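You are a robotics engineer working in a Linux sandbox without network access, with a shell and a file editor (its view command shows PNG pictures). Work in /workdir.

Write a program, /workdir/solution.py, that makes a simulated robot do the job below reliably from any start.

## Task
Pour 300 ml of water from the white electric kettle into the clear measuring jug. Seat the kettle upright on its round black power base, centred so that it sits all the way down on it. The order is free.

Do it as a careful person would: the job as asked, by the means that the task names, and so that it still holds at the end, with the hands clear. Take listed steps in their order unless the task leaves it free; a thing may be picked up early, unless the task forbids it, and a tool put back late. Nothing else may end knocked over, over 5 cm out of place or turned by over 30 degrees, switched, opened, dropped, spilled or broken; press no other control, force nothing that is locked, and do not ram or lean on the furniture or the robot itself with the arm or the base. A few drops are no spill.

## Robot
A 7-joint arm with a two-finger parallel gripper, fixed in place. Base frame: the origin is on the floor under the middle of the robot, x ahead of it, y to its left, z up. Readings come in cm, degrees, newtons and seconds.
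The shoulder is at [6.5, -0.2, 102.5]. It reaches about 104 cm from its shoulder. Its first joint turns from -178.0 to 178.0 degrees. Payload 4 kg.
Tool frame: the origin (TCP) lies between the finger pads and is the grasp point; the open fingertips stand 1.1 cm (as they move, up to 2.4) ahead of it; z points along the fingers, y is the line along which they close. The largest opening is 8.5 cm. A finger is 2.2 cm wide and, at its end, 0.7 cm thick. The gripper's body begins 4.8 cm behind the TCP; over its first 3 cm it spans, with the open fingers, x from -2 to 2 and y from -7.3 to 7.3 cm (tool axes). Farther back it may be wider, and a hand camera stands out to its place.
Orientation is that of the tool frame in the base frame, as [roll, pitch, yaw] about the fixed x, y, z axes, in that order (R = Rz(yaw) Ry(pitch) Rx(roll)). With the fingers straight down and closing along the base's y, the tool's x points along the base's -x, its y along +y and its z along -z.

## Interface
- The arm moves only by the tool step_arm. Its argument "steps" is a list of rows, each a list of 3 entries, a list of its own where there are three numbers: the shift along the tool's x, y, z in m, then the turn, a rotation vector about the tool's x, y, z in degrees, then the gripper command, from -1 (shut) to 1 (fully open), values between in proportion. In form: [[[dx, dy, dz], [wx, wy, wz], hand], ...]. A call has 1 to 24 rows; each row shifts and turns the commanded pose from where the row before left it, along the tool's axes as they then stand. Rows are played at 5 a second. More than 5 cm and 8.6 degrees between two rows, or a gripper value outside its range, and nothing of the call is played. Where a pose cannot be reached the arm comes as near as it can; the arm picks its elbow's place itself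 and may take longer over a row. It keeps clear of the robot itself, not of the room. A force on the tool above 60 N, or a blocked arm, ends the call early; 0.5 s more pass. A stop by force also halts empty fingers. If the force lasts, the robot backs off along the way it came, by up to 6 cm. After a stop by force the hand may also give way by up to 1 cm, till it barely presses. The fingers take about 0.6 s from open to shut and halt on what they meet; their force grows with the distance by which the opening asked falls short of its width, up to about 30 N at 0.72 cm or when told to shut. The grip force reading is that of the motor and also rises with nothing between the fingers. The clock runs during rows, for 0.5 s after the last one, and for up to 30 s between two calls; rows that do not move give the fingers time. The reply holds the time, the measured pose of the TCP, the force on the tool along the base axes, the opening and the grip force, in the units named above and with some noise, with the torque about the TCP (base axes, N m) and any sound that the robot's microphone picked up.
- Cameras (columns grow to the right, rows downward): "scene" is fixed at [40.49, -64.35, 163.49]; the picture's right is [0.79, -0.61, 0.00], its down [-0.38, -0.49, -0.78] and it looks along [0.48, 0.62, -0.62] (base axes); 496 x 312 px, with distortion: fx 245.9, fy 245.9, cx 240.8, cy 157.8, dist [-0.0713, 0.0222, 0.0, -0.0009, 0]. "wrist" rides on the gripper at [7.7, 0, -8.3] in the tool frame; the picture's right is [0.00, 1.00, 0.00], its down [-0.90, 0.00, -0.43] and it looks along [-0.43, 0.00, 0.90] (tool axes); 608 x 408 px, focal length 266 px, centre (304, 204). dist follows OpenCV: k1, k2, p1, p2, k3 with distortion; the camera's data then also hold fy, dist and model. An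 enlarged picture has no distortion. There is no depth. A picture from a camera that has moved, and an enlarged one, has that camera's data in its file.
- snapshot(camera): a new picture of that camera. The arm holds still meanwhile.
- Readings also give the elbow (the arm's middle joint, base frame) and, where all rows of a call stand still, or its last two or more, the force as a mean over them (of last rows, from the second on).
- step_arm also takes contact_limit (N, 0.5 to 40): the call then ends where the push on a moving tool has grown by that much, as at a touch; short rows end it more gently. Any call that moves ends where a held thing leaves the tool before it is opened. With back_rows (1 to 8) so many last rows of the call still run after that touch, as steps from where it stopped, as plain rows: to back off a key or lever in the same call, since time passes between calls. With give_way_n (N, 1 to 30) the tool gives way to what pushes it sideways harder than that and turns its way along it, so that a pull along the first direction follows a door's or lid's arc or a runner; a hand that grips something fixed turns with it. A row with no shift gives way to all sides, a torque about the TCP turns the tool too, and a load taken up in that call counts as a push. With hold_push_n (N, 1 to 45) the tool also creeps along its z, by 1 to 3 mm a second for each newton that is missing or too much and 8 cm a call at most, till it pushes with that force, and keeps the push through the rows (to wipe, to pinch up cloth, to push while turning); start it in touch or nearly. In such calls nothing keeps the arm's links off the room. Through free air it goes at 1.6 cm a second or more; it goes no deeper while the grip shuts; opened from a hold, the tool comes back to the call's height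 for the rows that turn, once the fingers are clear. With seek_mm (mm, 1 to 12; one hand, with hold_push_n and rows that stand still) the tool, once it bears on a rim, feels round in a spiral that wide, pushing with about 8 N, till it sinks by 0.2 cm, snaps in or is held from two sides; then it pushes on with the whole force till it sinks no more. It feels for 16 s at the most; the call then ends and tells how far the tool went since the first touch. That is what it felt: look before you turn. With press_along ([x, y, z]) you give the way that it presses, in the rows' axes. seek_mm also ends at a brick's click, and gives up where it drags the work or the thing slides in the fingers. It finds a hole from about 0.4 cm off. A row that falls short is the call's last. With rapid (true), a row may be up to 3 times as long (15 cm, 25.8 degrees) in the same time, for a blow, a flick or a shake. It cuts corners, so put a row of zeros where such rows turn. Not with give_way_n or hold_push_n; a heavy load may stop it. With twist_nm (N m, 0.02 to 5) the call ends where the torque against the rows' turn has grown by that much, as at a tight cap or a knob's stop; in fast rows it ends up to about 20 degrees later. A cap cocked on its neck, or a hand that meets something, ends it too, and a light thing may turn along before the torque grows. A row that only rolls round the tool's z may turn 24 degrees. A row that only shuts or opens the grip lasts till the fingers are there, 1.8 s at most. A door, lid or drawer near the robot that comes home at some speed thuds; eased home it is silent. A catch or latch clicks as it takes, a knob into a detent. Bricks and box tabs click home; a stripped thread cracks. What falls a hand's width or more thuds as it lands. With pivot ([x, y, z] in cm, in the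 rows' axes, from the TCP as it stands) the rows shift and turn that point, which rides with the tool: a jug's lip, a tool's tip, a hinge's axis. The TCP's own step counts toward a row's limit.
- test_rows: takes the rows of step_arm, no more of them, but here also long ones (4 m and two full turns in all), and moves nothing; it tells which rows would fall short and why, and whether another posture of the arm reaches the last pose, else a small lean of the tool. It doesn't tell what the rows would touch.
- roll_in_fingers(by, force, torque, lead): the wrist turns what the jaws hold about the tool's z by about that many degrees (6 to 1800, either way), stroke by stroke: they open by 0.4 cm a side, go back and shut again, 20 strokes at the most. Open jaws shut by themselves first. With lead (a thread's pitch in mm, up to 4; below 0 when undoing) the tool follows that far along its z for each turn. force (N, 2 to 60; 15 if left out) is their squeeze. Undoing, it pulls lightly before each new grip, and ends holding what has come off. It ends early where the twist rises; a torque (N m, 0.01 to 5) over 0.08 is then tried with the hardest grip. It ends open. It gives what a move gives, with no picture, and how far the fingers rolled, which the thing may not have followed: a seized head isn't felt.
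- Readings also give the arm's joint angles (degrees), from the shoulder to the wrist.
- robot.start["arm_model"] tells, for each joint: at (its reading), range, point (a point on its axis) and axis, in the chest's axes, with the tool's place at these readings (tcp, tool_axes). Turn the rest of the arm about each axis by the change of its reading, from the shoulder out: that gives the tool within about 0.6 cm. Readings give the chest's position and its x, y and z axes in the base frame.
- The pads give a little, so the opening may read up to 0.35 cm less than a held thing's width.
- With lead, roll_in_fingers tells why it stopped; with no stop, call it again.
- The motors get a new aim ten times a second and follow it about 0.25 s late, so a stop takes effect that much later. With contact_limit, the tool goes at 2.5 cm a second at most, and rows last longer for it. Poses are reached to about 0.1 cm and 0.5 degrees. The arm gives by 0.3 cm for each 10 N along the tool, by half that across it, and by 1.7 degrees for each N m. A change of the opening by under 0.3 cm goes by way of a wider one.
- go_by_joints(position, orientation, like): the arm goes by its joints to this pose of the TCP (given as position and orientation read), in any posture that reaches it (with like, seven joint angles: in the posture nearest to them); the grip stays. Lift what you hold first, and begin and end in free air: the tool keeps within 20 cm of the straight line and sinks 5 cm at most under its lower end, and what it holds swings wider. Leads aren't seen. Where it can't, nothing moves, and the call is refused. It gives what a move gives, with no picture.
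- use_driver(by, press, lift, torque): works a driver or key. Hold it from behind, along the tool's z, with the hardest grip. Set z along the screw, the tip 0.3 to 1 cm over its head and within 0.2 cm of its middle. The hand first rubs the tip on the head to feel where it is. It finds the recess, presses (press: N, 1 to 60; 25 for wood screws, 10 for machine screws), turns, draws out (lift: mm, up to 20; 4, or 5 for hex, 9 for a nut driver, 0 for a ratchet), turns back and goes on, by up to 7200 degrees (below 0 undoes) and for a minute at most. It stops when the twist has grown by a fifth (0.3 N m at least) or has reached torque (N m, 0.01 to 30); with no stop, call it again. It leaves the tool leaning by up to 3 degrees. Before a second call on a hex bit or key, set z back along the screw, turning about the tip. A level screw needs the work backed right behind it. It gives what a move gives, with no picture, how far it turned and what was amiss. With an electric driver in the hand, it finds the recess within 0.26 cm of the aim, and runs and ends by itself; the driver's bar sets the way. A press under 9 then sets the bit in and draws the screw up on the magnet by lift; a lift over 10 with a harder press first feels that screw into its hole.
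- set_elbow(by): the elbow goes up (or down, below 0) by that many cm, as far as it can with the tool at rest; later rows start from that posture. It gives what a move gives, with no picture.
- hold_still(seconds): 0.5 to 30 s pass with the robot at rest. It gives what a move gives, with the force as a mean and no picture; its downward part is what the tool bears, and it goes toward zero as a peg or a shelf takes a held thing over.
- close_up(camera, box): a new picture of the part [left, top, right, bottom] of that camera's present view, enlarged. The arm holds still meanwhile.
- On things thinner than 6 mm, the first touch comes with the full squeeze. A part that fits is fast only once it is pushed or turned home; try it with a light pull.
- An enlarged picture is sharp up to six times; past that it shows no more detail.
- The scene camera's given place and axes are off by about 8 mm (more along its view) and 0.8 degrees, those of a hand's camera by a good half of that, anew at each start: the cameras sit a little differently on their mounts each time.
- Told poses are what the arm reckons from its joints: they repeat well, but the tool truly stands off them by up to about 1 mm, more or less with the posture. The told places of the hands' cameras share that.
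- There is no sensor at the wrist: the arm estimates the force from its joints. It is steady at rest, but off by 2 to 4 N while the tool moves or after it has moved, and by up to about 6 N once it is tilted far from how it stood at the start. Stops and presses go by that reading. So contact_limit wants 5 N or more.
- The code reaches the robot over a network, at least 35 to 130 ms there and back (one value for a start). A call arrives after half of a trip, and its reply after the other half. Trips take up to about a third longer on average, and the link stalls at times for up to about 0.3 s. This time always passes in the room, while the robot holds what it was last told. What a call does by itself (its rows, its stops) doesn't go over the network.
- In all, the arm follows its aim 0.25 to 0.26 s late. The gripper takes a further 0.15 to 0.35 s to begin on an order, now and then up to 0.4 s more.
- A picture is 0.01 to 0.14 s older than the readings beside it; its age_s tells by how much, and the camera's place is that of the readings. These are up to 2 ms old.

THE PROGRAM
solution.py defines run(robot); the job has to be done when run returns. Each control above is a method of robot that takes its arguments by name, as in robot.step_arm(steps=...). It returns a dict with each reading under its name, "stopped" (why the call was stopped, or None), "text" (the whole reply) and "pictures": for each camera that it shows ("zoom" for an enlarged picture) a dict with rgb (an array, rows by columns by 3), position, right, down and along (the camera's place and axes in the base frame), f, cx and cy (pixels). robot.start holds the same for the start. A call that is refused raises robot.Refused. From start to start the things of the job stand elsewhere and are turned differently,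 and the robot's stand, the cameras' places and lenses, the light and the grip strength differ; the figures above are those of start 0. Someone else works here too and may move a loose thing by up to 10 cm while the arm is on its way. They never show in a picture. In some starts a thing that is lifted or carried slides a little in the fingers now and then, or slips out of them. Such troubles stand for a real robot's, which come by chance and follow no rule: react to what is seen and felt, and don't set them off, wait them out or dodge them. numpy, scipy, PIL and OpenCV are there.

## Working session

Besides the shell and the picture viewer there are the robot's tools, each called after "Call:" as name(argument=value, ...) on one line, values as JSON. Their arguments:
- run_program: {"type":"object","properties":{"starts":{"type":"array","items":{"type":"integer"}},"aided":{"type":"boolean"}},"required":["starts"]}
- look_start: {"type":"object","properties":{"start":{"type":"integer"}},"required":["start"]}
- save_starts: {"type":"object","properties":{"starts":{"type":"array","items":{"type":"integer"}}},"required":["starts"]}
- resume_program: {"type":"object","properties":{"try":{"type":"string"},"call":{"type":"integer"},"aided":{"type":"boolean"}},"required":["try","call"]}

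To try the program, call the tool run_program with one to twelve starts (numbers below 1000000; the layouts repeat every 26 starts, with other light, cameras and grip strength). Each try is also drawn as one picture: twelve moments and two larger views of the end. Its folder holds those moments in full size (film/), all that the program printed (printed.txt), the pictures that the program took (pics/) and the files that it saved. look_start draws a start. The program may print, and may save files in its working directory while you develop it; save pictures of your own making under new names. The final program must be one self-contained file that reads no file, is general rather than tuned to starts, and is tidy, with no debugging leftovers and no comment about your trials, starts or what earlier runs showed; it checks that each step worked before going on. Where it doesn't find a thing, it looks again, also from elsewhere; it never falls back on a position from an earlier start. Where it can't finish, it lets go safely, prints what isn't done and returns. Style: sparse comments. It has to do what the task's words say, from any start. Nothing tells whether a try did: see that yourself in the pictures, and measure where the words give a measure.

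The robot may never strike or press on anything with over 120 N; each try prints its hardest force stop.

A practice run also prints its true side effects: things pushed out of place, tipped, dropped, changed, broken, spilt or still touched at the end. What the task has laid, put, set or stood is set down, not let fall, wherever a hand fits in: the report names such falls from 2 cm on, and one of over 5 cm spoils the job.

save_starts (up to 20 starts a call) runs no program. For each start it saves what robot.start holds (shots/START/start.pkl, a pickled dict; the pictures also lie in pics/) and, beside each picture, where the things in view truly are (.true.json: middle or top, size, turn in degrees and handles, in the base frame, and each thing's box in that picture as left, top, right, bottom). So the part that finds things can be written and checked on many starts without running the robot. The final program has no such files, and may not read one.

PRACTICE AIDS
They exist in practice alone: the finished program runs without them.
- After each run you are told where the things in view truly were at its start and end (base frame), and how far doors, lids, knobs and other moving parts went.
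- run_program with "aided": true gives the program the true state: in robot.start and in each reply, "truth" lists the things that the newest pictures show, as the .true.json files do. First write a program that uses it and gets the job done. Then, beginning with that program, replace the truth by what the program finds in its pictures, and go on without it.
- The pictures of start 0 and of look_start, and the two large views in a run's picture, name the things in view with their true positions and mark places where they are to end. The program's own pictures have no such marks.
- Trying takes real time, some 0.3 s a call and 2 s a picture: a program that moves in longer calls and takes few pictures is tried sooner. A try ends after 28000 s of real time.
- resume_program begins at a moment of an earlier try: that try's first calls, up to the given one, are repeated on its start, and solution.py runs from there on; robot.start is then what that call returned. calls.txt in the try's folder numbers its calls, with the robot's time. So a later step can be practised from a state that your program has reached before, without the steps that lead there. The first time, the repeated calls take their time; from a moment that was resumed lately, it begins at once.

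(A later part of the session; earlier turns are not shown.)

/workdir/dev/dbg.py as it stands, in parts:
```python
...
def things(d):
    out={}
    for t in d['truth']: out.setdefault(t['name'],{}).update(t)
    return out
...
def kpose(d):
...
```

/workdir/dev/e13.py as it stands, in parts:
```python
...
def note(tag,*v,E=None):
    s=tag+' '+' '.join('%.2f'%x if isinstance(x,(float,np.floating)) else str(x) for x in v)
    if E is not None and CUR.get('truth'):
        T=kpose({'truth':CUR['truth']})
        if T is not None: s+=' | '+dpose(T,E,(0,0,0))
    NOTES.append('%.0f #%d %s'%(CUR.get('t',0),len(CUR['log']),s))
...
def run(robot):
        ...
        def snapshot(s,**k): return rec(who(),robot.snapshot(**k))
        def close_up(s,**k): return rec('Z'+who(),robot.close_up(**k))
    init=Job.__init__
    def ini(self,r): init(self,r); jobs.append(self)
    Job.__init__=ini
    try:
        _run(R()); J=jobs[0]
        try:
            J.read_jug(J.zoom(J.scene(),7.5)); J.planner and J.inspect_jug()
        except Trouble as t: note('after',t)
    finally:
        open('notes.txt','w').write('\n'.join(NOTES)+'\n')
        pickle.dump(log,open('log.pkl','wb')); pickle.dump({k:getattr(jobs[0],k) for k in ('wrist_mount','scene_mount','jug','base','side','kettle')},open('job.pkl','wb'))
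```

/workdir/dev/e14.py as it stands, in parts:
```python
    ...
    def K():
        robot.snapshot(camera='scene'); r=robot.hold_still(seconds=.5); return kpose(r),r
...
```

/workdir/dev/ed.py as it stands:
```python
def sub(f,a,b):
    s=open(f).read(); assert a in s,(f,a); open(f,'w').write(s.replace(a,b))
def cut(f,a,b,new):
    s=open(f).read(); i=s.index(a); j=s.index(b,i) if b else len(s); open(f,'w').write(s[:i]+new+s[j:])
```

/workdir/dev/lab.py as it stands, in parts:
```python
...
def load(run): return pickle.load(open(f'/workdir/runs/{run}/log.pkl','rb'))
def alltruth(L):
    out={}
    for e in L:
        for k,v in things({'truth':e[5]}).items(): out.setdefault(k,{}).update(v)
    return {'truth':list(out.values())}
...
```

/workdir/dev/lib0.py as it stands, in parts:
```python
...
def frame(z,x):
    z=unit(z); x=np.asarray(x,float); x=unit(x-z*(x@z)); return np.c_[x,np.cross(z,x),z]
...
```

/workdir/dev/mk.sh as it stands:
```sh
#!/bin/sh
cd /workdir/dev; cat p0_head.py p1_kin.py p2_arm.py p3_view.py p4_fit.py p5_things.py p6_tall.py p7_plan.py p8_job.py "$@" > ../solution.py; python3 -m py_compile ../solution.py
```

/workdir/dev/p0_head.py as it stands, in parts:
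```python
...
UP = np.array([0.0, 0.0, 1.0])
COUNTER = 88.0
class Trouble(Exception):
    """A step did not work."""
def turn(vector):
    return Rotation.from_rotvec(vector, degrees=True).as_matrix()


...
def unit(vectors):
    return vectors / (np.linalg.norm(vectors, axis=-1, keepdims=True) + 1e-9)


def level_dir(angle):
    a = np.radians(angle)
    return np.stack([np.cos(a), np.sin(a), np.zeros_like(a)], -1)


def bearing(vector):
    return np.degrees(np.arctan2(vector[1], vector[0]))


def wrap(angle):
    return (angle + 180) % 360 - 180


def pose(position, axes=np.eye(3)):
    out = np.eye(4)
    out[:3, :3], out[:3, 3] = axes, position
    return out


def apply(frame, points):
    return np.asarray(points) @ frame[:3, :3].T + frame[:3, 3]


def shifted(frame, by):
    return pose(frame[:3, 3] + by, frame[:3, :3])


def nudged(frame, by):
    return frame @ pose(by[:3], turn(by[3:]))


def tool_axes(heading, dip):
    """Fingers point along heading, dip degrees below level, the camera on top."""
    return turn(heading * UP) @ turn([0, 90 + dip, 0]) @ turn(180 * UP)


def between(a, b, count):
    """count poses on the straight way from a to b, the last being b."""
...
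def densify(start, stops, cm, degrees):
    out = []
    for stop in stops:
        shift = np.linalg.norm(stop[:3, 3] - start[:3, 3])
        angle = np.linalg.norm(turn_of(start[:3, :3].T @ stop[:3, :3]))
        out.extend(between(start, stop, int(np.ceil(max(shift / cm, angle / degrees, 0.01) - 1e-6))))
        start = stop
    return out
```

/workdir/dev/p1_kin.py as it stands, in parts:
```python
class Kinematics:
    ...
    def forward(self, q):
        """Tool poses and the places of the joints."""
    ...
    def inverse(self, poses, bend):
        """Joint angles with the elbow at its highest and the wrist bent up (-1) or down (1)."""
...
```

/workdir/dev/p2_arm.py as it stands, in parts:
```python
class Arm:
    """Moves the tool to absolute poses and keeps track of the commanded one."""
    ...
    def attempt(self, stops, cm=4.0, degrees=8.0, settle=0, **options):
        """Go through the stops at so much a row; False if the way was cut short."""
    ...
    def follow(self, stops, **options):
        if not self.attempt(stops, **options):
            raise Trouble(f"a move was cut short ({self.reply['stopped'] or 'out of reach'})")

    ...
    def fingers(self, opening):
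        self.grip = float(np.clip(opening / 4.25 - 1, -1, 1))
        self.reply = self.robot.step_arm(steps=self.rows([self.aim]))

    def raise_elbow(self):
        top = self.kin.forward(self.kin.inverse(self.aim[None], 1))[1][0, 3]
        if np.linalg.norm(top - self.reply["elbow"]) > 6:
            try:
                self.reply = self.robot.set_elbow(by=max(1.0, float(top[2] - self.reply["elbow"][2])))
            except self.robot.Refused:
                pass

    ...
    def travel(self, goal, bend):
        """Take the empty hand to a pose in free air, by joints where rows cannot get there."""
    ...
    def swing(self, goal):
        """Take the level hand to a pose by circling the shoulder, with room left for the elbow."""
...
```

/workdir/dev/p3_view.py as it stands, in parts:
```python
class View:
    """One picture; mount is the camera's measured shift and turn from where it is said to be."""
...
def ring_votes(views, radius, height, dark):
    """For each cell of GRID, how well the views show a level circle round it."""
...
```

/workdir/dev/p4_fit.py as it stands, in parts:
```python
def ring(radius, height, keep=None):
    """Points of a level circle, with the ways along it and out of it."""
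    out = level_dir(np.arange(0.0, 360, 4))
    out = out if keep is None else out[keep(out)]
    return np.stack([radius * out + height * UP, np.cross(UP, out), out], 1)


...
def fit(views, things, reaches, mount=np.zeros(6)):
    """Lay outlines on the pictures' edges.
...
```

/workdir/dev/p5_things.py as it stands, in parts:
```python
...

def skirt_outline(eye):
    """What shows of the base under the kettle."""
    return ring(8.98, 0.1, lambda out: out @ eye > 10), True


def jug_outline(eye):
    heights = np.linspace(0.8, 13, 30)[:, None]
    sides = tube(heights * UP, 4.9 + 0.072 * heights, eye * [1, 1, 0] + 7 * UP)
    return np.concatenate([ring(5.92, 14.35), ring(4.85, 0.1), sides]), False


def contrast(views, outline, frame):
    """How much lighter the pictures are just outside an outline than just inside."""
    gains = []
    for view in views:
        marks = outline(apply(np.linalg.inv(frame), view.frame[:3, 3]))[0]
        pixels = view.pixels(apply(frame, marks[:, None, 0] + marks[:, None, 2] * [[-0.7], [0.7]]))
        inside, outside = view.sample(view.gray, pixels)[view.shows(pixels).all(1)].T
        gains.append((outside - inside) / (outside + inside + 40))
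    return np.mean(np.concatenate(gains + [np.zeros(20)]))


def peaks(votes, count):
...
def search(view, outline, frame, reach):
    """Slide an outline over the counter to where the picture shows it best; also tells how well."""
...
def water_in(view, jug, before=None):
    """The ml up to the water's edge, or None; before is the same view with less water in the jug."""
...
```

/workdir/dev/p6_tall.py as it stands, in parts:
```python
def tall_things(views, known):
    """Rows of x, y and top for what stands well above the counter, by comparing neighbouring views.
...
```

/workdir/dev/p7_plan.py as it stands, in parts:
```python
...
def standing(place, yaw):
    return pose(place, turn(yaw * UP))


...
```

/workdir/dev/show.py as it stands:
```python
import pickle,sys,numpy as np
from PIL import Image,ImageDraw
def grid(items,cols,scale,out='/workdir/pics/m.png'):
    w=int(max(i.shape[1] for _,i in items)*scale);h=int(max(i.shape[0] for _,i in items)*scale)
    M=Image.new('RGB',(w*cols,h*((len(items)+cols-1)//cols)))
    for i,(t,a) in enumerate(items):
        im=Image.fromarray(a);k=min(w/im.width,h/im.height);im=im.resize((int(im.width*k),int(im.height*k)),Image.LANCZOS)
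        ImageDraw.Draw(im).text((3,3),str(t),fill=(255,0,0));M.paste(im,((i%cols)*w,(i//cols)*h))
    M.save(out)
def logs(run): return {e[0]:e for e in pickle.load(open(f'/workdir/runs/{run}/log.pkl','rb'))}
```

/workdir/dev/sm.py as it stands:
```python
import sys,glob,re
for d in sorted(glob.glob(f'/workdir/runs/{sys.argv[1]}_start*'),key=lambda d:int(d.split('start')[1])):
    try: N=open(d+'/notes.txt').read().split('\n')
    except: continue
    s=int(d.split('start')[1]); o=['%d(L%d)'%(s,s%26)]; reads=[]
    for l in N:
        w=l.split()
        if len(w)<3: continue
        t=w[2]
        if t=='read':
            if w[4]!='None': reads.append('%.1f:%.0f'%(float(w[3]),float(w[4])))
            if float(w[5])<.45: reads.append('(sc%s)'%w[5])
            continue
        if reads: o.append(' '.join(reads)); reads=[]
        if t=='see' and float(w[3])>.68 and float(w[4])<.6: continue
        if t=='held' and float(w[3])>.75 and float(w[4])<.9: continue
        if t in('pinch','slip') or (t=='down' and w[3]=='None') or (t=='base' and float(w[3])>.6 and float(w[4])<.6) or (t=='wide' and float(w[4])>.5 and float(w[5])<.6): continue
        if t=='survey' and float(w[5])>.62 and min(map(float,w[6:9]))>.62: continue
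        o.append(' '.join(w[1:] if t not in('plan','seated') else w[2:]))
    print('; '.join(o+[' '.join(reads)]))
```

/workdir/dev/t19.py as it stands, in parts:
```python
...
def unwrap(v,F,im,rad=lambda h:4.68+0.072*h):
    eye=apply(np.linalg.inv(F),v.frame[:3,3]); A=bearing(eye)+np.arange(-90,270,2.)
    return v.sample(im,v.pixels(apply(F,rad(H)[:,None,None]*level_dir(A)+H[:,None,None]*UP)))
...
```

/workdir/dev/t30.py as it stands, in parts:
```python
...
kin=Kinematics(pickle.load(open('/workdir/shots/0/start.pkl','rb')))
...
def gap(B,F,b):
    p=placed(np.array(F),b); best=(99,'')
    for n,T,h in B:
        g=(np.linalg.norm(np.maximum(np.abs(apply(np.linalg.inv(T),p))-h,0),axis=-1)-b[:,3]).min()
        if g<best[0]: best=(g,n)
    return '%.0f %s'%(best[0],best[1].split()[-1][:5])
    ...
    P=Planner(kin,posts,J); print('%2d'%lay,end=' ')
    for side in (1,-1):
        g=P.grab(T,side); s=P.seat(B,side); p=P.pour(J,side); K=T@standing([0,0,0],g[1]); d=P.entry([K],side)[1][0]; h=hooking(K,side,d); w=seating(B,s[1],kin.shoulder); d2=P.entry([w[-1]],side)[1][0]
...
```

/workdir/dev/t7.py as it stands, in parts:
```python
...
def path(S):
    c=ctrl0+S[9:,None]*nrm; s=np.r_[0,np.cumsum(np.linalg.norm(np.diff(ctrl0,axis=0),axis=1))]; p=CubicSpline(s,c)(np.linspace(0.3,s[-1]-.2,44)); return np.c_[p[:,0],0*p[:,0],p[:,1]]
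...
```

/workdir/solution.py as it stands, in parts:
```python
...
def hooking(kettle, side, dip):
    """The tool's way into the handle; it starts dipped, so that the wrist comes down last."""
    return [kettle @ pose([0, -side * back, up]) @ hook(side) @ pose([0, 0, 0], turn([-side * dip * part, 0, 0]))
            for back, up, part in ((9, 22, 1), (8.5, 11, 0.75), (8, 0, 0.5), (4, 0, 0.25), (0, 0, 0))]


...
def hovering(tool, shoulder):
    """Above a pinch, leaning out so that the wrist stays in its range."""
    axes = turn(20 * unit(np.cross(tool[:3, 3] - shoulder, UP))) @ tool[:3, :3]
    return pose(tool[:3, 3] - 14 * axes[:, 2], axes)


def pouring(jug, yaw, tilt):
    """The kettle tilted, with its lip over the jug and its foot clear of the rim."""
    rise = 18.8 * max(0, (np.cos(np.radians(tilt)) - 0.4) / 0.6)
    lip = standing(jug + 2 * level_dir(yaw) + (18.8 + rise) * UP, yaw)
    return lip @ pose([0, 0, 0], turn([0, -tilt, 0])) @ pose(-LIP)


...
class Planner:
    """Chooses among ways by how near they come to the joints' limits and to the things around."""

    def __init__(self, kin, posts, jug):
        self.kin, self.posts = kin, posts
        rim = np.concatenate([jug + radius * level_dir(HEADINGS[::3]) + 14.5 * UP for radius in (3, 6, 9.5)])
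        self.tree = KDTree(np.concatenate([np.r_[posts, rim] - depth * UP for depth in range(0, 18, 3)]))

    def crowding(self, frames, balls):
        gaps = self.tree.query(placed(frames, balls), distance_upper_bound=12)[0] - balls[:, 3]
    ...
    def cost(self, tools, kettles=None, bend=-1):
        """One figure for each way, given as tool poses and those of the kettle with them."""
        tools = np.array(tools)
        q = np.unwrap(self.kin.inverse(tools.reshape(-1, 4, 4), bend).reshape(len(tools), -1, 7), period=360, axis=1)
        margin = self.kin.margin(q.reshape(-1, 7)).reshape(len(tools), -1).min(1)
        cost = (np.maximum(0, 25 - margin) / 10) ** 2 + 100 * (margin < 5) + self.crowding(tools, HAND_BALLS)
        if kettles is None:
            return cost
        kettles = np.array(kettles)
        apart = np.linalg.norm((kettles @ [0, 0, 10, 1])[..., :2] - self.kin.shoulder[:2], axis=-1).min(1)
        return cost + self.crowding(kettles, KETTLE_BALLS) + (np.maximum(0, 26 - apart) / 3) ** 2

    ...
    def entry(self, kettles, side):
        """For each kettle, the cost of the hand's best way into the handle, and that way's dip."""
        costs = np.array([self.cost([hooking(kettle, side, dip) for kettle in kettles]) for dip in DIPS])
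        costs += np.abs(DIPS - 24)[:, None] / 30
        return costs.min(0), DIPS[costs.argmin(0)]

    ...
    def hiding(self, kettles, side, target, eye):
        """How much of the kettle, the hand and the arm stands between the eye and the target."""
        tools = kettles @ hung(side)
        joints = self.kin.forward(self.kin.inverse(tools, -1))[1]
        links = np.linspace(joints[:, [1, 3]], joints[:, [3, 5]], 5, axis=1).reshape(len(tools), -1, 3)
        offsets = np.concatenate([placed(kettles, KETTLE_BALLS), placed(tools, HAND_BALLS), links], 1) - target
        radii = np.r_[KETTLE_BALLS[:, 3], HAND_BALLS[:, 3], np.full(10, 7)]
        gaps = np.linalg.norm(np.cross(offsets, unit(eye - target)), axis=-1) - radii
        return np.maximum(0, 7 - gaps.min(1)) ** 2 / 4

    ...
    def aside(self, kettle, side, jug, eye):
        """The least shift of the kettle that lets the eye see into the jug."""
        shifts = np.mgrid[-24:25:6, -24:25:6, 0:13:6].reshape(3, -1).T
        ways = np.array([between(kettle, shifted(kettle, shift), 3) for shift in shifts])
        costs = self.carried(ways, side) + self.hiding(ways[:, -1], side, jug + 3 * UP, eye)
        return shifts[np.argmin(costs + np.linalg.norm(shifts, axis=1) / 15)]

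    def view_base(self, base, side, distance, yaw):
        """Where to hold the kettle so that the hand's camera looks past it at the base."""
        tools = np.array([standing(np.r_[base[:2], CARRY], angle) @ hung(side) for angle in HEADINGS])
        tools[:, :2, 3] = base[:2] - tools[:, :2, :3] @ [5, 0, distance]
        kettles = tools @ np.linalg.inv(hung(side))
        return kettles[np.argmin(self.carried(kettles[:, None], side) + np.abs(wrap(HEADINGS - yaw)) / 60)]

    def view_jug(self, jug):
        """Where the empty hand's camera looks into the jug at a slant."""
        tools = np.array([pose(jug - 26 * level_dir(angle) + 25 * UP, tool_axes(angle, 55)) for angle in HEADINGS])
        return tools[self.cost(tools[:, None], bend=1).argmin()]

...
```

```bash
cd /workdir/dev; cat > t35.py <<'E'
exec(open('lab.py').read()); import sys,os
for d in sorted(sum((glob.glob(f'../runs/{r}*') for r in sys.argv[1:]),[])):
    if not os.path.exists(d+'/log.pkl'): continue
    L=load(d.split('/')[-1]); I=[i for i,e in enumerate(L) if e[0].startswith('withdraw/set_down/seat')]
    if not I: continue
    job=pickle.load(open(d+'/job.pkl','rb')); groups=np.split(I,np.flatnonzero(np.diff(I)>1)+1)
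    for g in groups[:2]:
        S=[L[i] for i in g]; T=[k for k in (kpose({'truth':e[5]}) for e in S) if k is not None][-1]; B=np.array(things(alltruth(L[:g[-1]+1]))['kettle base']['top'])
        V=[View(e[1],True,job['wrist_mount']) for e in S[1:]]
        (K,),(s,),_=fit(V,[(kettle_outline,standing(B,bearing(T[:3,0])+2),[1,1,.5,3,3,5])],(1.5,.8,.4,.3))
        out=[]
        for off in ([0,0,0],[1.2,0,0],[0,1.2,0]):
            (K2,Bf),sh,_=fit(V,[(kettle_outline,K,[1,1,.5,3,3,5]),(skirt_outline,K@pose(np.array(off)-[0,0,1.7]),[.4,.4,0,0,0,0])],(.5,.4,.3))
            out.append('%s %.2f'%(apply(np.linalg.inv(Bf),K2[:3,3])[:2],sh[1]))
        print(d[8:],'true',((T[:3,3]-B)@T[:3,:3])[:2],'abs',((K[:3,3]-B)@T[:3,:3]),'lean %.1f/%.1f'%(np.degrees(np.arccos(K[2,2])),np.degrees(np.arccos(T[2,2]))),*out)
E
python3 t35.py 023 024
```

```text
023_start0 true [ 0.11 -0.18] abs [ 0.34 -0.28  0.06] lean 0.5/0.2 [ 0.12 -0.22] 0.85 [-0.68 -0.06] 0.26 [ 0.12 -0.73] 0.63
023_start1 true [ 0.32 -0.11] abs [ 0.15 -0.09  0.15] lean 0.6/0.1 [ 0.16 -0.1 ] 0.83 [-1.33 -0.39] 0.30 [ 0.16 -0.1 ] 0.83
023_start4 true [-0.11  0.28] abs [-0.14  0.51  0.22] lean 0.9/0.1 [-0.32  0.39] 0.54 [-0.55  0.3 ] 0.47 [ 0.56 -1.72] 0.32
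024_start12 true [-0.35  0.5 ] abs [-0.3   0.52  0.13] lean 5.8/5.5 [-0.2   0.28] 0.36 [-1.18  0.22] 0.34 [-0.18  0.28] 0.39
024_start12 true [-0.2   0.24] abs [-0.16  0.33  0.12] lean 2.7/2.3 [-0.36  0.32] 0.35 [-0.77  0.3 ] 0.40 [-0.  0.] 0.29
024_start13 true [-0.34 -0.19] abs [-0.53 -0.11  0.09] lean 0.6/0.1 [-0.49 -0.15] 0.78 [-0.78 -0.22] 0.37 [-0.49 -0.16] 0.78
024_start5 true [-1.79 -0.75] abs [-1.68 -0.8   0.2 ] lean 3.8/3.3 [-1.65 -0.88] 0.15 [-1.74 -0.93] 0.94 [-1.74 -0.92] 0.90
024_start6 true [-0.4   0.36] abs [-0.64  0.52 -0.11] lean 0.7/0.1 [-0.88  0.43] 0.46 [-1.25  0.4 ] 0.47 [ 0.29 -1.8 ] 0.16
024_start6 true [-0.35  0.3 ] abs [-0.62  0.46 -0.13] lean 0.8/0.1 [-0.8   0.29] 0.45 [-1.24  0.33] 0.43 [-0.11 -1.85] 0.18
024_start9 true [-0.09 -0.54] abs [-0.14 -0.55  0.07] lean 0.4/0.0 [-0.21 -0.46] 0.70 [-1.28 -0.55] 0.36 [-0.21 -0.46] 0.71
```

```bash
cd /workdir/dev; cat > p7_plan.py <<'E'


CARRY = 106.0
LIP = np.array([-8.0, 0.0, 19.6])
HEADINGS = np.arange(-180.0, 180, 5)
DIPS = np.array([0, 12, 24, 38])
HAND_BALLS = np.array([[0, 4.5, 0, 1.5], [0, -4.5, 0, 1.5], [0, 5.3, -5, 2.2], [0, -5.3, -5, 2.2], [7.7, 0, -10, 4],
                       [0, 0, -10, 4.5], [0, 0, -17, 4.5], [0, 0, -24, 4.5], [0, 0, -31, 5.5]])
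KETTLE_BALLS = np.r_[np.c_[6.4 * level_dir(HEADINGS[::9]) + 1.5 * UP, np.full(8, 1.6)],
                     [[0, 0, 8, 7.2], [0, 0, 15, 6.6], [5.8, -10, 2.5, 1.5], [12.4, 0, 7, 1.5], [12.2, 0, 14, 1.5]]]

# The tool in the kettle's frame: on the top of the handle, or level with both fingers through it.
PINCHES = [pose([9.3, 0, 17.9], tool_axes(heading, dip)) for heading, dip in ((0, 90), (0, 76), (180, 72))]
HOOK = pose([9.2, 1.8, 11.3], turn([-90, 0, 0]))


def placed(frames, balls):
    return balls[:, :3] @ frames[..., :3, :3].swapaxes(-1, -2) + frames[..., None, :3, 3]


def standing(place, yaw):
    return pose(place, turn(yaw * UP))


def hung(tilt=0.0):
    """The hook once the kettle has settled on the fingers under its weight."""
    sag = [np.interp(tilt, [0, 64], ends) for ends in ([-2.5, -1], [-5.5, 1.5], [-8.5, -2.5])]
    return pose([10, 0, 17], turn(sag).T) @ pose([-9.7, -0.15, -17]) @ HOOK


def hooking(kettle, dip):
    """The tool's way into the handle; it starts dipped, so that the wrist comes down last."""
    return [kettle @ pose([0, -back, up]) @ nudged(HOOK, [0, 0, 0, -dip * part, 0, 0])
            for back, up, part in ((9, 22, 1), (8.5, 11, 0.75), (8, 0, 0.5), (4, 0, 0.25), (0, 0, 0))]


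def hovering(tool, shoulder):
    """Above a pinch, leaning out so that the wrist stays in its range."""
    axes = turn(20 * unit(np.cross(tool[:3, 3] - shoulder, UP))) @ tool[:3, :3]
    return pose(tool[:3, 3] - 14 * axes[:, 2], axes)


def pouring(jug, yaw, tilt):
    """The kettle tilted, with its lip over the jug and its foot clear of the rim."""
    rise = 18.8 * max(0, (np.cos(np.radians(tilt)) - 0.4) / 0.6)
    lip = standing(jug + 2 * level_dir(yaw) + (18.8 + rise) * UP, yaw)
    return lip @ pose([0, 0, 0], turn([0, -tilt, 0])) @ pose(-LIP)


def lowering(place, yaw, shoulder):
    """The kettle's way down; far out it slants in under anything that overhangs the place."""
    out = (place - shoulder) * [1, 1, 0]
    out = unit(out) * np.clip((np.linalg.norm(out) - 55) / 20, 0, 1)
    return [standing(place - back * out + up * UP, yaw) for back, up in ((5, CARRY - place[2]), (2, 3), (0, 1.7), (0, 0))]


class Planner:
    """Chooses among ways by how near they come to the joints' limits and to the things around."""

    def __init__(self, kin, posts, jug):
        self.kin, self.posts = kin, posts
        rim = np.concatenate([jug + radius * level_dir(HEADINGS[::3]) + 14.5 * UP for radius in (3, 6, 9.5)])
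        self.tree = KDTree(np.concatenate([np.r_[posts, rim] - depth * UP for depth in range(0, 18, 3)]))

    def crowding(self, frames, balls):
        gaps = self.tree.query(placed(frames, balls), distance_upper_bound=12)[0] - balls[:, 3]
        return (np.maximum(0, 4.5 - gaps.min(1)) ** 3).sum(1) / 20

    def cost(self, tools, kettles=None, bend=-1):
        """One figure for each way, given as tool poses and those of the kettle with them."""
        tools = np.array(tools)
        q = np.unwrap(self.kin.inverse(tools.reshape(-1, 4, 4), bend).reshape(len(tools), -1, 7), period=360, axis=1)
        margin = self.kin.margin(q.reshape(-1, 7)).reshape(len(tools), -1).min(1)
        cost = (np.maximum(0, 25 - margin) / 8) ** 2 + 100 * (margin < 5) + self.crowding(tools, HAND_BALLS)
        if kettles is None:
            return cost
        kettles = np.array(kettles)
        reach = np.linalg.norm((kettles @ [0, 0, 10, 1])[..., :2] - self.kin.shoulder[:2], axis=-1).min(1)
        return cost + self.crowding(kettles, KETTLE_BALLS) + (np.maximum(0, 26 - reach) / 3) ** 2

    def carried(self, kettles):
        return self.cost(np.array(kettles) @ hung(), kettles)

    def entry(self, kettles):
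        """For each kettle, the cost of the hand's best way into the handle, and that way's dip."""
        costs = np.array([self.cost([hooking(kettle, dip) for kettle in kettles]) for dip in DIPS])
        costs += np.abs(DIPS - 24)[:, None] / 30
        return costs.min(0), DIPS[costs.argmin(0)]

    def pinching(self, kettles):
        """The cost of each pinch on each kettle."""
        return np.array([self.cost([[tool, shifted(tool, 6 * UP), hovering(tool, self.kin.shoulder)]
                                    for tool in kettles @ pinch], kettles[:, None], 1) for pinch in PINCHES])

    def grab(self, kettle, base):
        """How to slide and then turn the kettle so that it can be hooked, and with which pinch."""
        ahead, middle, plans = bearing(base - kettle[:3, 3]), len(HEADINGS) // 2, []
        for slide in [0 * UP] + [cm * level_dir(ahead + aside) for cm in (4, 8) for aside in (-45, 0, 45)]:
            turned = np.array([shifted(kettle, slide) @ standing([0, 0, 0], angle) for angle in HEADINGS])
            steps = np.maximum(self.pinching(turned), self.pinching(kettle[None]))
            moves = np.c_[np.maximum.accumulate(steps[:, middle::-1], 1)[:, :0:-1], np.maximum.accumulate(steps[:, middle:], 1)]
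            moves += 1 + np.abs(HEADINGS) / 90 + np.linalg.norm(slide) / 3 + 0.2 * np.arange(len(PINCHES))[:, None]
            costs = ((HEADINGS != 0) | slide.any()) * moves.min(0) + self.entry(turned)[0]
            costs += self.carried([[shifted(k, (CARRY - COUNTER) * UP)] for k in turned])
            best = costs.argmin()
            plans.append((costs[best], slide, HEADINGS[best], PINCHES[moves[:, best].argmin()]))
        return min(plans, key=lambda plan: plan[0])

    def pour(self, jug):
        """The kettle's heading for pouring."""
        costs = self.carried([[pouring(jug, yaw, tilt) for tilt in (0, 35, 60, 85)] for yaw in HEADINGS])
        return HEADINGS[np.argmin(costs + 0.3 * (np.roll(costs, 1) + np.roll(costs, -1)).clip(0, 10))]

    def seat(self, seat):
        """The kettle's way onto its base, with the hand coming from the open side of the counter."""
        ways = np.array([lowering(seat, yaw, self.kin.shoulder) for yaw in HEADINGS])
        handle = wrap(bearing(seat - self.kin.shoulder) - HEADINGS)
        costs = self.carried(ways) + self.entry(ways[:, -1])[0]
        return ways[np.argmin(costs + np.abs(handle - 100) / 40 + 100 * ((handle < 85) | (handle > 140)))]

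    def hiding(self, kettles, target, eye):
        """How much of the kettle, the hand and the arm stands between the eye and the target."""
        tools = kettles @ hung()
        joints = self.kin.forward(self.kin.inverse(tools, -1))[1]
        links = np.linspace(joints[:, [1, 3]], joints[:, [3, 5]], 5, axis=1).reshape(len(tools), -1, 3)
        offsets = np.concatenate([placed(kettles, KETTLE_BALLS), placed(tools, HAND_BALLS), links], 1) - target
        radii = np.r_[KETTLE_BALLS[:, 3], HAND_BALLS[:, 3], np.full(10, 7)]
        gaps = np.linalg.norm(np.cross(offsets, unit(eye - target)), axis=-1) - radii
        return np.maximum(0, 7 - gaps.min(1)) ** 2 / 4

    def aside(self, kettle, jug, eye):
        """The least shift of the kettle that lets the eye see into the jug."""
        shifts = np.mgrid[-24:25:6, -24:25:6, 0:13:6].reshape(3, -1).T
        ways = np.array([between(kettle, shifted(kettle, shift), 3) for shift in shifts])
        costs = self.carried(ways) + self.hiding(ways[:, -1], jug + 3 * UP, eye)
        return shifts[np.argmin(costs + np.linalg.norm(shifts, axis=1) / 15)]

    def view_base(self, base, distance):
        """Where to hold the kettle so that the hand's camera looks past it at the base."""
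        tools = np.array([standing(np.r_[base[:2], CARRY], angle) @ hung() for angle in HEADINGS])
        tools[:, :2, 3] = base[:2] - tools[:, :2, :3] @ [5, 0, distance]
        kettles = tools @ np.linalg.inv(hung())
        askew = np.abs(wrap(bearing(base - self.kin.shoulder) - HEADINGS - 110))
        return kettles[np.argmin(self.carried(kettles[:, None]) + askew / 60)]

    def view_jug(self, jug):
        """Where the empty hand's camera looks into the jug at a slant."""
        tools = np.array([pose(jug - 26 * level_dir(angle) + 25 * UP, tool_axes(angle, 55)) for angle in HEADINGS])
        return tools[self.cost(tools[:, None], bend=1).argmin()]
E
cat > p8_job.py <<'E'


TARGET = 300
SURVEY = [(b, 25, 64) for b in (55, 35, 15, -5, -25, -45)] + [(b, 38, 42) for b in (-35, -15, 5, 25, 45)]
FIXED = np.zeros(6)
FLAT = [1, 1, 0, 0, 0, 0]
SEAT = 1.7 * UP


class JugGone(Trouble):
    """The jug does not show where it was."""


class Job:
    def __init__(self, robot):
        self.robot, self.arm = robot, Arm(robot)
        self.wrist_mount, self.scene_mount = FIXED, None
        self.kettle = self.base = self.jug = self.planner = self.missed_at = None
        self.sweeps = self.dip = 0
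        self.held = self.seated = False
        self.poured, self.steepest, self.gauged = 0.0, 60.0, True

    def look(self, holding=False):
        return View(self.robot.snapshot(camera="wrist")["pictures"]["wrist"], True, self.wrist_mount, holding)

    def zoom(self, whole, radius):
        """An enlarged picture of the jug's place, by the camera that took the whole one."""
        box = whole.box(self.jug + np.r_[ring(radius, -1)[:, 0], ring(radius, 15)[:, 0]])
        camera, mount = ("wrist", self.wrist_mount) if whole.wrist else ("scene", self.scene_mount)
        return View(self.robot.close_up(camera=camera, box=box)["pictures"]["zoom"], False, mount)

    def go(self, goal, bend):
        if not self.arm.travel(goal, bend):
            raise Trouble("the arm found no way")
        self.arm.raise_elbow()

    def survey(self):
        """Sweep the hand's camera over the counter, each time along another line."""
        views, (aside, out) = [], ((0, 0), (8, -3), (-8, 2))[self.sweeps % 3]
        self.sweeps += 1
        for around, radius, dip in SURVEY:
            place = self.arm.kin.shoulder * [1, 1, 0] + (radius + out) * level_dir(around + aside) + 133 * UP
            self.arm.travel(pose(place, tool_axes(around + aside, dip)), 1)
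            views.append(self.look())
        self.find_kettle_and_base(views)
        self.find_jug(views)
        posts = tall_things(views, [(apply(self.kettle, [3, 0, 0]), 13), (self.base[:3, 3], 10), (self.jug, 11),
                                    (self.arm.kin.shoulder, 22)])
        self.planner = Planner(self.arm.kin, posts, self.jug)
        if self.scene_mount is None:
            self.align_scene_camera()

    def find_kettle_and_base(self, views):
        lid = peaks(ring_votes(views, 5.9, 107.7, True), 1)[0][0]
        on_base = self.base is not None and np.linalg.norm(lid - self.base[:3, 3]) < 6
        kettle = max((standing(lid + on_base * SEAT, yaw) for yaw in HEADINGS),
                     key=lambda frame: contrast(views, handle_outline, frame))
        things = [(kettle_outline, kettle, [1, 1, 0.5, 3, 3, 5] if on_base else [1, 1, 0, 0, 0, 5])]
        if not on_base:
            things.append((base_outline, pose(peaks(ring_votes(views, 8.95, 89.7, True), 1)[0][0]), [1, 1, 0.3, 3, 3, 0]))
        found, shares, shift = fit(views, things, (1.5, 0.8, 0.4, 0.3), np.repeat([0.3, 0.25], 3))
        note('survey', *shares, lean(found[-1]))
        if min(shares) < 0.5:
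            raise Trouble(f"the {('kettle', 'base')[np.argmin(shares)]} was not found")
        if not on_base and lean(found[1]) < 1.5:
            things[1] = (base_outline, things[1][1], FLAT)
            found, _, more = fit(views, things, (1.2, 0.6, 0.3), np.repeat([0.3, 0.25], 3))
            shift += more
        self.kettle, self.base = found[0], self.base if on_base else found[1]
        self.wrist_mount = self.wrist_mount + shift

    def find_jug(self, views):
        votes = ring_votes(views, 5.9, 102.5, False) + cv2.dilate(ring_votes(views, 4.7, 88.2, False), np.ones((3, 3)))
        others = [self.kettle[:3, 3], self.base[:3, 3]]
        found = []
        for place, vote in [peak for peak in peaks(votes, 14) if np.linalg.norm(peak[0] - others, axis=1).min() > 12][:3]:
            (jug,), (share,), _ = fit(views, [(jug_outline, pose(place), FLAT)], (0.8, 0.4))
            found.append((vote + share, jug[:3, 3]))
        score, jug = max(found, key=lambda entry: entry[0])
        note('jug', *sorted(f[0] for f in found)[::-1])
        if score < 1.22:
            raise Trouble("the jug was not found")
        self.jug = jug

    def align_scene_camera(self):
        view = View(self.robot.start["pictures"]["scene"], False)
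        told = view.frame

        def match(mount):
            view.frame = nudged(told, mount)
            return contrast([view], kettle_outline, self.kettle) + contrast([view], base_outline, self.base) / 2

        coarse = max((np.r_[0, 0, 0, a, b, 0] for a, b in np.mgrid[-3:3:16j, -3:3:16j].reshape(2, -1).T), key=match)
        view.frame = nudged(told, coarse)
        things = [(kettle_outline, self.kettle), (base_outline, self.base), (jug_outline, pose(self.jug))]
        self.scene_mount = coarse + fit([view], [thing + (FIXED,) for thing in things], (1.2, 0.8, 0.6), np.full(6, 0.8))[2]

    def see_kettle(self):
        (kettle,), (share,), _ = fit([self.look()], [(kettle_outline, self.kettle, [1, 1, 0, 0, 0, 3])], (2, 1.2, 0.6, 0.3))
        note('see', share, apart(kettle, self.kettle), E=kettle)
        if share < 0.5 or apart(kettle, self.kettle) > 2:
            raise Trouble("the kettle is not where it was")
        self.kettle = kettle

    def see_held(self):
        expected = self.arm.aim @ np.linalg.inv(hung())
        (kettle,), (share,), _ = fit([self.look()], [(kettle_outline, expected, [0.5, 0.5, 0.5, 3, 3, 4])], (1.2, 0.8, 0.5, 0.3))
        note('held', share, apart(kettle, expected), E=kettle)
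        if share < 0.5 or apart(kettle, expected) > 3:
            raise Trouble("the kettle does not hang on the fingers as it should")
        return kettle

    def turn_kettle(self, slide, angle, pinch):
        """Slide and turn it on the counter by the top of its handle."""
        arm = self.arm
        arm.fingers(6.4)
        self.go(hovering(self.kettle @ pinch, arm.kin.shoulder), 1)
        self.see_kettle()
        try:
            arm.follow([shifted(self.kettle @ pinch, 6 * UP)], settle=1)
            self.see_kettle()
            arm.follow([shifted(self.kettle @ pinch, 4 * UP), self.kettle @ pinch], cm=1.2, contact_limit=10)
            arm.fingers(0)
            if not 1.5 < arm.reply["width"] < 3:
                raise Trouble("the fingers missed the handle")
            way = [shifted(self.kettle, slide) @ standing([0, 0, 0], a) for a in np.linspace(0, angle, int(abs(angle) / 4) + 2)]
            arm.follow([kettle @ pinch for kettle in way], cm=0.8, settle=1)
            self.kettle = way[-1]
        finally:
            arm.fingers(6)
            arm.attempt([shifted(arm.aim, 6 * UP), hovering(arm.aim, arm.kin.shoulder)], cm=2.5)
        self.see_kettle()

    def hook_kettle(self):
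        """Put both fingers through the handle, spread them and lift."""
        arm = self.arm
        self.dip = self.planner.entry([self.kettle])[1][0]
        arm.fingers(3.5)
        self.go(hooking(self.kettle, self.dip)[0], -1)
        self.see_kettle()
        try:
            arm.follow(hooking(self.kettle, self.dip)[:3], cm=3, degrees=5)
            arm.raise_elbow()
            self.see_kettle()
            arm.follow(hooking(self.kettle, self.dip)[2:], cm=1.5, degrees=4, contact_limit=10)
        except Trouble:
            self.withdraw()
            raise
        arm.fingers(8.5)
        self.held, self.seated = True, False
        arm.follow([shifted(arm.aim, 2 * UP), shifted(self.kettle, 3 * UP) @ hung()], cm=0.8, degrees=2, settle=2)
        self.see_held()
        self.rise()

    def pick_up(self):
        if apart(self.kettle, self.base) > 8:
            cost, slide, angle, pinch = self.planner.grab(self.kettle, self.base[:3, 3])
            note('plan', cost, np.linalg.norm(slide), angle)
            if angle or slide.any():
                self.turn_kettle(slide, angle, pinch)
        self.hook_kettle()

    def way_down(self, kettle):
        return np.array(lowering(kettle[:3, 3], bearing(kettle[:3, 0]), self.arm.kin.shoulder))

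    def rise(self):
        self.arm.follow([self.way_down(self.arm.aim @ np.linalg.inv(hung()))[0] @ hung()], cm=2)

    def set_down(self, kettle):
        """Lower it until its weight is off the fingers; returns the views taken as the hand leaves."""
        arm = self.arm
        arm.attempt([shifted(kettle, 1.2 * UP) @ hung()], cm=0.5)
        hanging = arm.push()
        for depth in np.arange(0, 2.7, 0.3):
            if not arm.attempt([shifted(kettle, -depth * UP) @ hung()], cm=0.4) or arm.push() > hanging + 10:
                break
        note('down', depth, hanging, arm.reply['force'][2])
        self.kettle, self.held = shifted(kettle, min(0, 0.5 - depth) * UP), False
        self.dip = self.planner.entry([self.kettle])[1][0]
        return self.withdraw()

    def withdraw(self):
        arm, way, views = self.arm, hooking(self.kettle, self.dip), []
        arm.fingers(3.5)
        for stop in way[::-1]:
            if apart(stop, way[-1]) > apart(arm.aim, way[-1]) - 1.5:
                arm.attempt([stop], cm=1.2 if apart(stop, way[-1]) < 10 else 3, degrees=4)
                views.append(self.look())
        return views

    def put_back(self):
        """Stand the kettle where it was taken from."""
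        way = self.way_down(self.kettle)
        if apart(self.arm.aim, way[2] @ hung()) > 5:
            self.rise()
            self.arm.swing(way[0] @ hung())
            self.arm.follow(way[1:3] @ hung(), cm=1.5)
        self.set_down(way[3])

    def glimpse(self, radius):
        """The scene camera's view of the jug, with the kettle out of its way meanwhile."""
        arm, whole = self.arm, View(self.robot.start["pictures"]["scene"], False, self.scene_mount)
        aside = self.planner.aside(arm.aim @ np.linalg.inv(hung()), self.jug, whole.frame[:3, 3])
        arm.follow([shifted(arm.aim, aside)], cm=2.5, settle=2)
        view = self.zoom(whole, radius)
        if aside.any():
            arm.follow([shifted(arm.aim, -aside)], cm=2.5)
        return view

    def read_jug(self, view):
        """The ml that a close view shows in the jug, or None."""
        jug, score = search(view, jug_outline, pose(self.jug), 3)
        if score < 0.3 or apart(jug, pose(self.jug)) > 1.5:
            note('gone', score, apart(jug, pose(self.jug)))
            raise JugGone("the jug is not where it was")
        jug = fit([view], [(jug_outline, jug, [0.5, 0.5, 0.3, 0.3, 0.3, 0])], (0.8, 0.4, 0.2, 0.15))[0][0]
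        water = water_in(view, jug)
        note('read', self.steepest, water, score)
        return water

    def come_to_jug(self):
        """Bring the upright kettle over the jug; returns its heading and whether the scene camera sees the jug."""
        for _ in range(3):
            yaw = self.planner.pour(self.jug)
            self.arm.swing(pouring(self.jug, yaw, 0) @ hung())
            if self.missed_at is not None and np.linalg.norm(self.jug - self.missed_at) < 1.5:
                return yaw, False
            jug, score = search(self.glimpse(18), jug_outline, pose(self.jug), 13)
            note('wide', yaw, score, apart(jug, pose(self.jug)))
            if score < 0.36:
                break
            if apart(jug, pose(self.jug)) < 1.5:
                return yaw, True
            self.jug = jug[:3, 3]
            self.planner = Planner(self.arm.kin, self.planner.posts, self.jug)
        self.missed_at = self.jug
        raise Trouble("the scene camera does not show the jug")

    def pour(self, yaw, watched):
        """Pour by steps of the tilt, reading the level after each; stop if it cannot be read."""
        now = 0.0

        def tilt_to(tilt):
            nonlocal now
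            way = np.linspace(now, tilt, int(abs(tilt - now) / 3) + 2)[1:]
            now = tilt
            self.arm.follow([pouring(self.jug, yaw, t) @ hung(t) for t in way], cm=3)

        self.see_held()
        try:
            tilt_to(50)
            if watched:
                self.poured = self.read_jug(self.glimpse(7.5)) or self.poured
            while self.poured < TARGET - 7 and self.steepest < 98:
                self.steepest += np.clip((TARGET - self.poured) / 36, 0.25, 5)
                self.gauged = False
                tilt_to(self.steepest)
                self.robot.hold_still(seconds=2.5)
                tilt_to(self.steepest - 12)
                water = self.read_jug(self.glimpse(7.5)) if watched else None
                if water:
                    self.poured, self.gauged = water, True
                elif self.steepest > 78 or self.poured > 100:
                    break
        finally:
            tilt_to(0)

    def fill(self):
        for _ in range(3):
            try:
                return self.pour(*self.come_to_jug())
            except JugGone as trouble:
                print(f"Looking again: {trouble}.")
        self.missed_at = self.jug
        raise Trouble("the scene camera does not show the jug")

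    def find_base(self):
        """Look at the base past the kettle, until two sightings agree."""
        for distance in (36, 43, 31):
            self.arm.swing(self.planner.view_base(self.base[:3, 3], distance) @ hung())
            view = self.look(holding=True)
            base, score = search(view, base_outline, self.base, 13)
            base = fit([view], [(base_outline, base, FLAT)], (0.8, 0.4, 0.3))[0][0]
            note('base', score, apart(base, self.base))
            if score > 0.35 and apart(base, self.base) < 1.2:
                self.base = between(self.base, base, 2)[0]
                return
            if score > 0.35:
                self.base = base
        raise Trouble("the base was not found")

    def seat(self):
        self.find_base()
        seat = apply(self.base, SEAT)
        way, off = self.planner.seat(seat), np.zeros(3)
        self.arm.swing(way[0] @ hung())
        for stops in (way[:1], way[1:3], way[2:3]):
            self.arm.follow([shifted(kettle, -off) @ hung() for kettle in stops], cm=1.5, settle=1)
            error = (self.see_held() - stops[-1])[:3, 3] * [1, 1, 0]
            off += error - unit(error) * min(0.25, np.linalg.norm(error))
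        note('slip', *off)
        views = self.set_down(shifted(way[3], -off))
        (kettle,), (share,), _ = fit(views[1:], [(kettle_outline, self.kettle, [1, 1, 0.5, 3, 3, 5])], (1.5, 0.8, 0.4, 0.3))
        note('seated', share, *(kettle[:3, 3] - seat), lean(kettle), E=kettle)
        if share < 0.5:
            raise Trouble("the kettle is not where it was set down")
        self.kettle = kettle
        self.seated = (np.linalg.norm((kettle[:3, 3] - seat)[:2]) < 1.2 and COUNTER + 1 < kettle[2, 3] < seat[2] + 0.6
                       and lean(kettle) < 2 + lean(self.base))

    def missing(self):
        checks = ((f"the jug holds about {self.poured:.0f} ml", self.gauged and abs(self.poured - TARGET) < 25),
                  ("the kettle is not seated on its base", self.seated))
        return [what for what, done in checks if not done]

    def work(self):
        if self.planner is None:
            self.survey()
        if not self.gauged:
            self.go(self.planner.view_jug(self.jug), 1)
            self.poured, self.gauged = self.read_jug(self.zoom(self.look(), 7.5)) or self.poured, True
        short = self.poured < TARGET - 15 and self.steepest < 98
        if short or not self.seated:
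            self.pick_up()
            if short:
                self.fill()
            self.seat()


def run(robot):
    job = Job(robot)
    for _ in range(8):
        try:
            job.work()
        except Trouble as trouble:
            print(f"Starting over: {trouble}.")
            if job.held:
                job.put_back()
            job.planner = None
        if not job.missing():
            print(f"Done: the jug holds about {job.poured:.0f} ml and the kettle is seated on its base.")
            return
    print(f"Not done: {' and '.join(job.missing())}.")
E
python3 - <<'E'
exec(open('ed.py').read())
sub('p0_head.py','def tool_axes','''def apart(a, b):
    return np.linalg.norm(a[:3, 3] - b[:3, 3])


def lean(frame):
    return np.degrees(np.arccos(min(1, frame[2, 2])))


def tool_axes''')
sub('p0_head.py',"        shift = np.linalg.norm(stop[:3, 3] - start[:3, 3])\n","")
sub('p0_head.py',"max(shift / cm,","max(apart(start, stop) / cm,")
cut('p5_things.py','def skirt_outline','def jug_outline','')
sub('p2_arm.py','    def raise_elbow','''    def push(self):
        """The upward force on the tool at rest."""
        self.reply = self.robot.hold_still(seconds=0.5)
        return self.reply["mean force"][2]

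    def raise_elbow''')
sub('e13.py',"J.read_jug(J.zoom(J.scene(),7.5)); J.planner and J.inspect_jug()","""w=View(J.robot.snapshot(camera='scene')['pictures']['scene'],False,J.scene_mount); J.read_jug(J.zoom(w,7.5))
            if J.planner: J.go(J.planner.view_jug(J.jug),1); J.read_jug(J.zoom(J.look(),7.5))""")
sub('e13.py',"'base','side','kettle'","'base','kettle'")
s=open('t30.py').read()
s=s[:s.index("    for side in (1,-1)")]+'''    t0=time.time(); g=P.grab(T,B); t0=time.time()-t0; w=P.seat(B); K=shifted(T,g[1])@standing([0,0,0],g[2]); d=P.entry([K])[1][0]; h=hooking(K,d); d2=P.entry([w[-1]])[1][0]
    print('grab %5.1f slide %s %4d d%2d (%-8s) m%d seat %4d d%2d (%-8s %-8s) %.1fs'%(g[0],g[1][:2].round(),g[2],d,gap(Bx,h,HAND_BALLS),kin.margin(kin.inverse(np.array(h),-1)).min(),bearing(w[0][:3,0]),d2,gap(Bx,np.r_[w@hung(),hooking(w[-1],d2)],HAND_BALLS),gap(Bx,w,KETTLE_BALLS),t0))
'''
open('t30.py','w').write(s)
s=open('sm.py').read()
s=s.replace("if t=='survey' and float(w[5])>.62 and min(map(float,w[6:9]))>.62: continue","if t=='survey' and min(map(float,w[3:-1]))>.65 and float(w[-1])<1.5 or t=='jug' and float(w[3])>1.35: continue")
s=s.replace("(t=='down' and w[3]=='None')","(t=='down' and .1<float(w[3])<.7)")
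open('sm.py','w').write(s)
E
python3 t30.py; ./mk.sh dbg.py e13.py
```

```text
 0 grab   8.3 slide [7. 4.] -140 d38 (4 handl ) m16 seat -119 d24 (6 rack   5 scale ) 0.3s
 1 grab   7.0 slide [6. 5.] -115 d12 (5 handl ) m21 seat -115 d24 (6 scale  4 rack  ) 0.3s
 2 grab   4.4 slide [0. 0.]    0 d12 (1 handl ) m17 seat -109 d24 (5 handl  8 rack  ) 0.3s
 3 grab   5.5 slide [7. 3.]   45 d24 (6 jug   ) m18 seat  -70 d12 (4 handl  16 teasp) 0.3s
 4 grab   0.5 slide [0. 0.]    0 d24 (11 handl) m19 seat -125 d24 (7 scale  6 scale ) 0.3s
 5 grab  12.6 slide [6. 6.]  -95 d38 (14 jug  ) m7 seat -105 d24 (6 scale  3 rack  ) 0.3s
 6 grab   3.9 slide [ 4. -1.]  -10 d38 (9 jug   ) m20 seat -150 d24 (6 handl  2 box   ) 0.3s
 7 grab   9.1 slide [0. 0.]  140 d38 (9 handl ) m14 seat -115 d24 (7 handl  18 teasp) 0.3s
 8 grab   8.2 slide [0. 0.]  135 d38 (9 jug   ) m14 seat -125 d38 (1 handl  12 handl) 0.3s
 9 grab   2.4 slide [0. 0.]  -15 d38 (11 handl) m18 seat -115 d24 (6 scale  7 scale ) 0.3s
10 grab   9.5 slide [3. 2.]   70 d38 (6 jug   ) m14 seat -115 d24 (3 jug    11 tumbl) 0.3s
11 grab   5.0 slide [ 4. -1.] -125 d 0 (3 teasp ) m25 seat -115 d24 (5 jug    10 tumbl) 0.3s
12 grab   3.4 slide [0. 0.]    5 d 0 (3 rack  ) m21 seat -119 d24 (5 handl  2 scale ) 0.3s
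13 grab   3.8 slide [0. 0.]  -65 d38 (14 jug  ) m16 seat -115 d24 (5 handl  5 rack  ) 0.3s
23 grab   4.1 slide [0. 0.]   20 d12 (4 handl ) m20 seat -160 d24 (4 handl  5 scale ) 0.3s
```

```bash
cd /workdir/dev; sed -i 's/for cm in (4, 8) for/for cm in (4, 8, 12) for/' p7_plan.py; python3 t30.py | sed -n '1p;6p;11p'; ./mk.sh dbg.py e13.py
```

```text
 0 grab   8.3 slide [7. 4.] -140 d38 (4 handl ) m16 seat -119 d24 (6 rack   5 scale ) 0.5s
 5 grab  10.5 slide [9. 8.]  -90 d38 (13 jug  ) m14 seat -105 d24 (6 scale  3 rack  ) 0.4s
10 grab   9.5 slide [3. 2.]   70 d38 (6 jug   ) m14 seat -115 d24 (3 jug    11 tumbl) 0.5s
```

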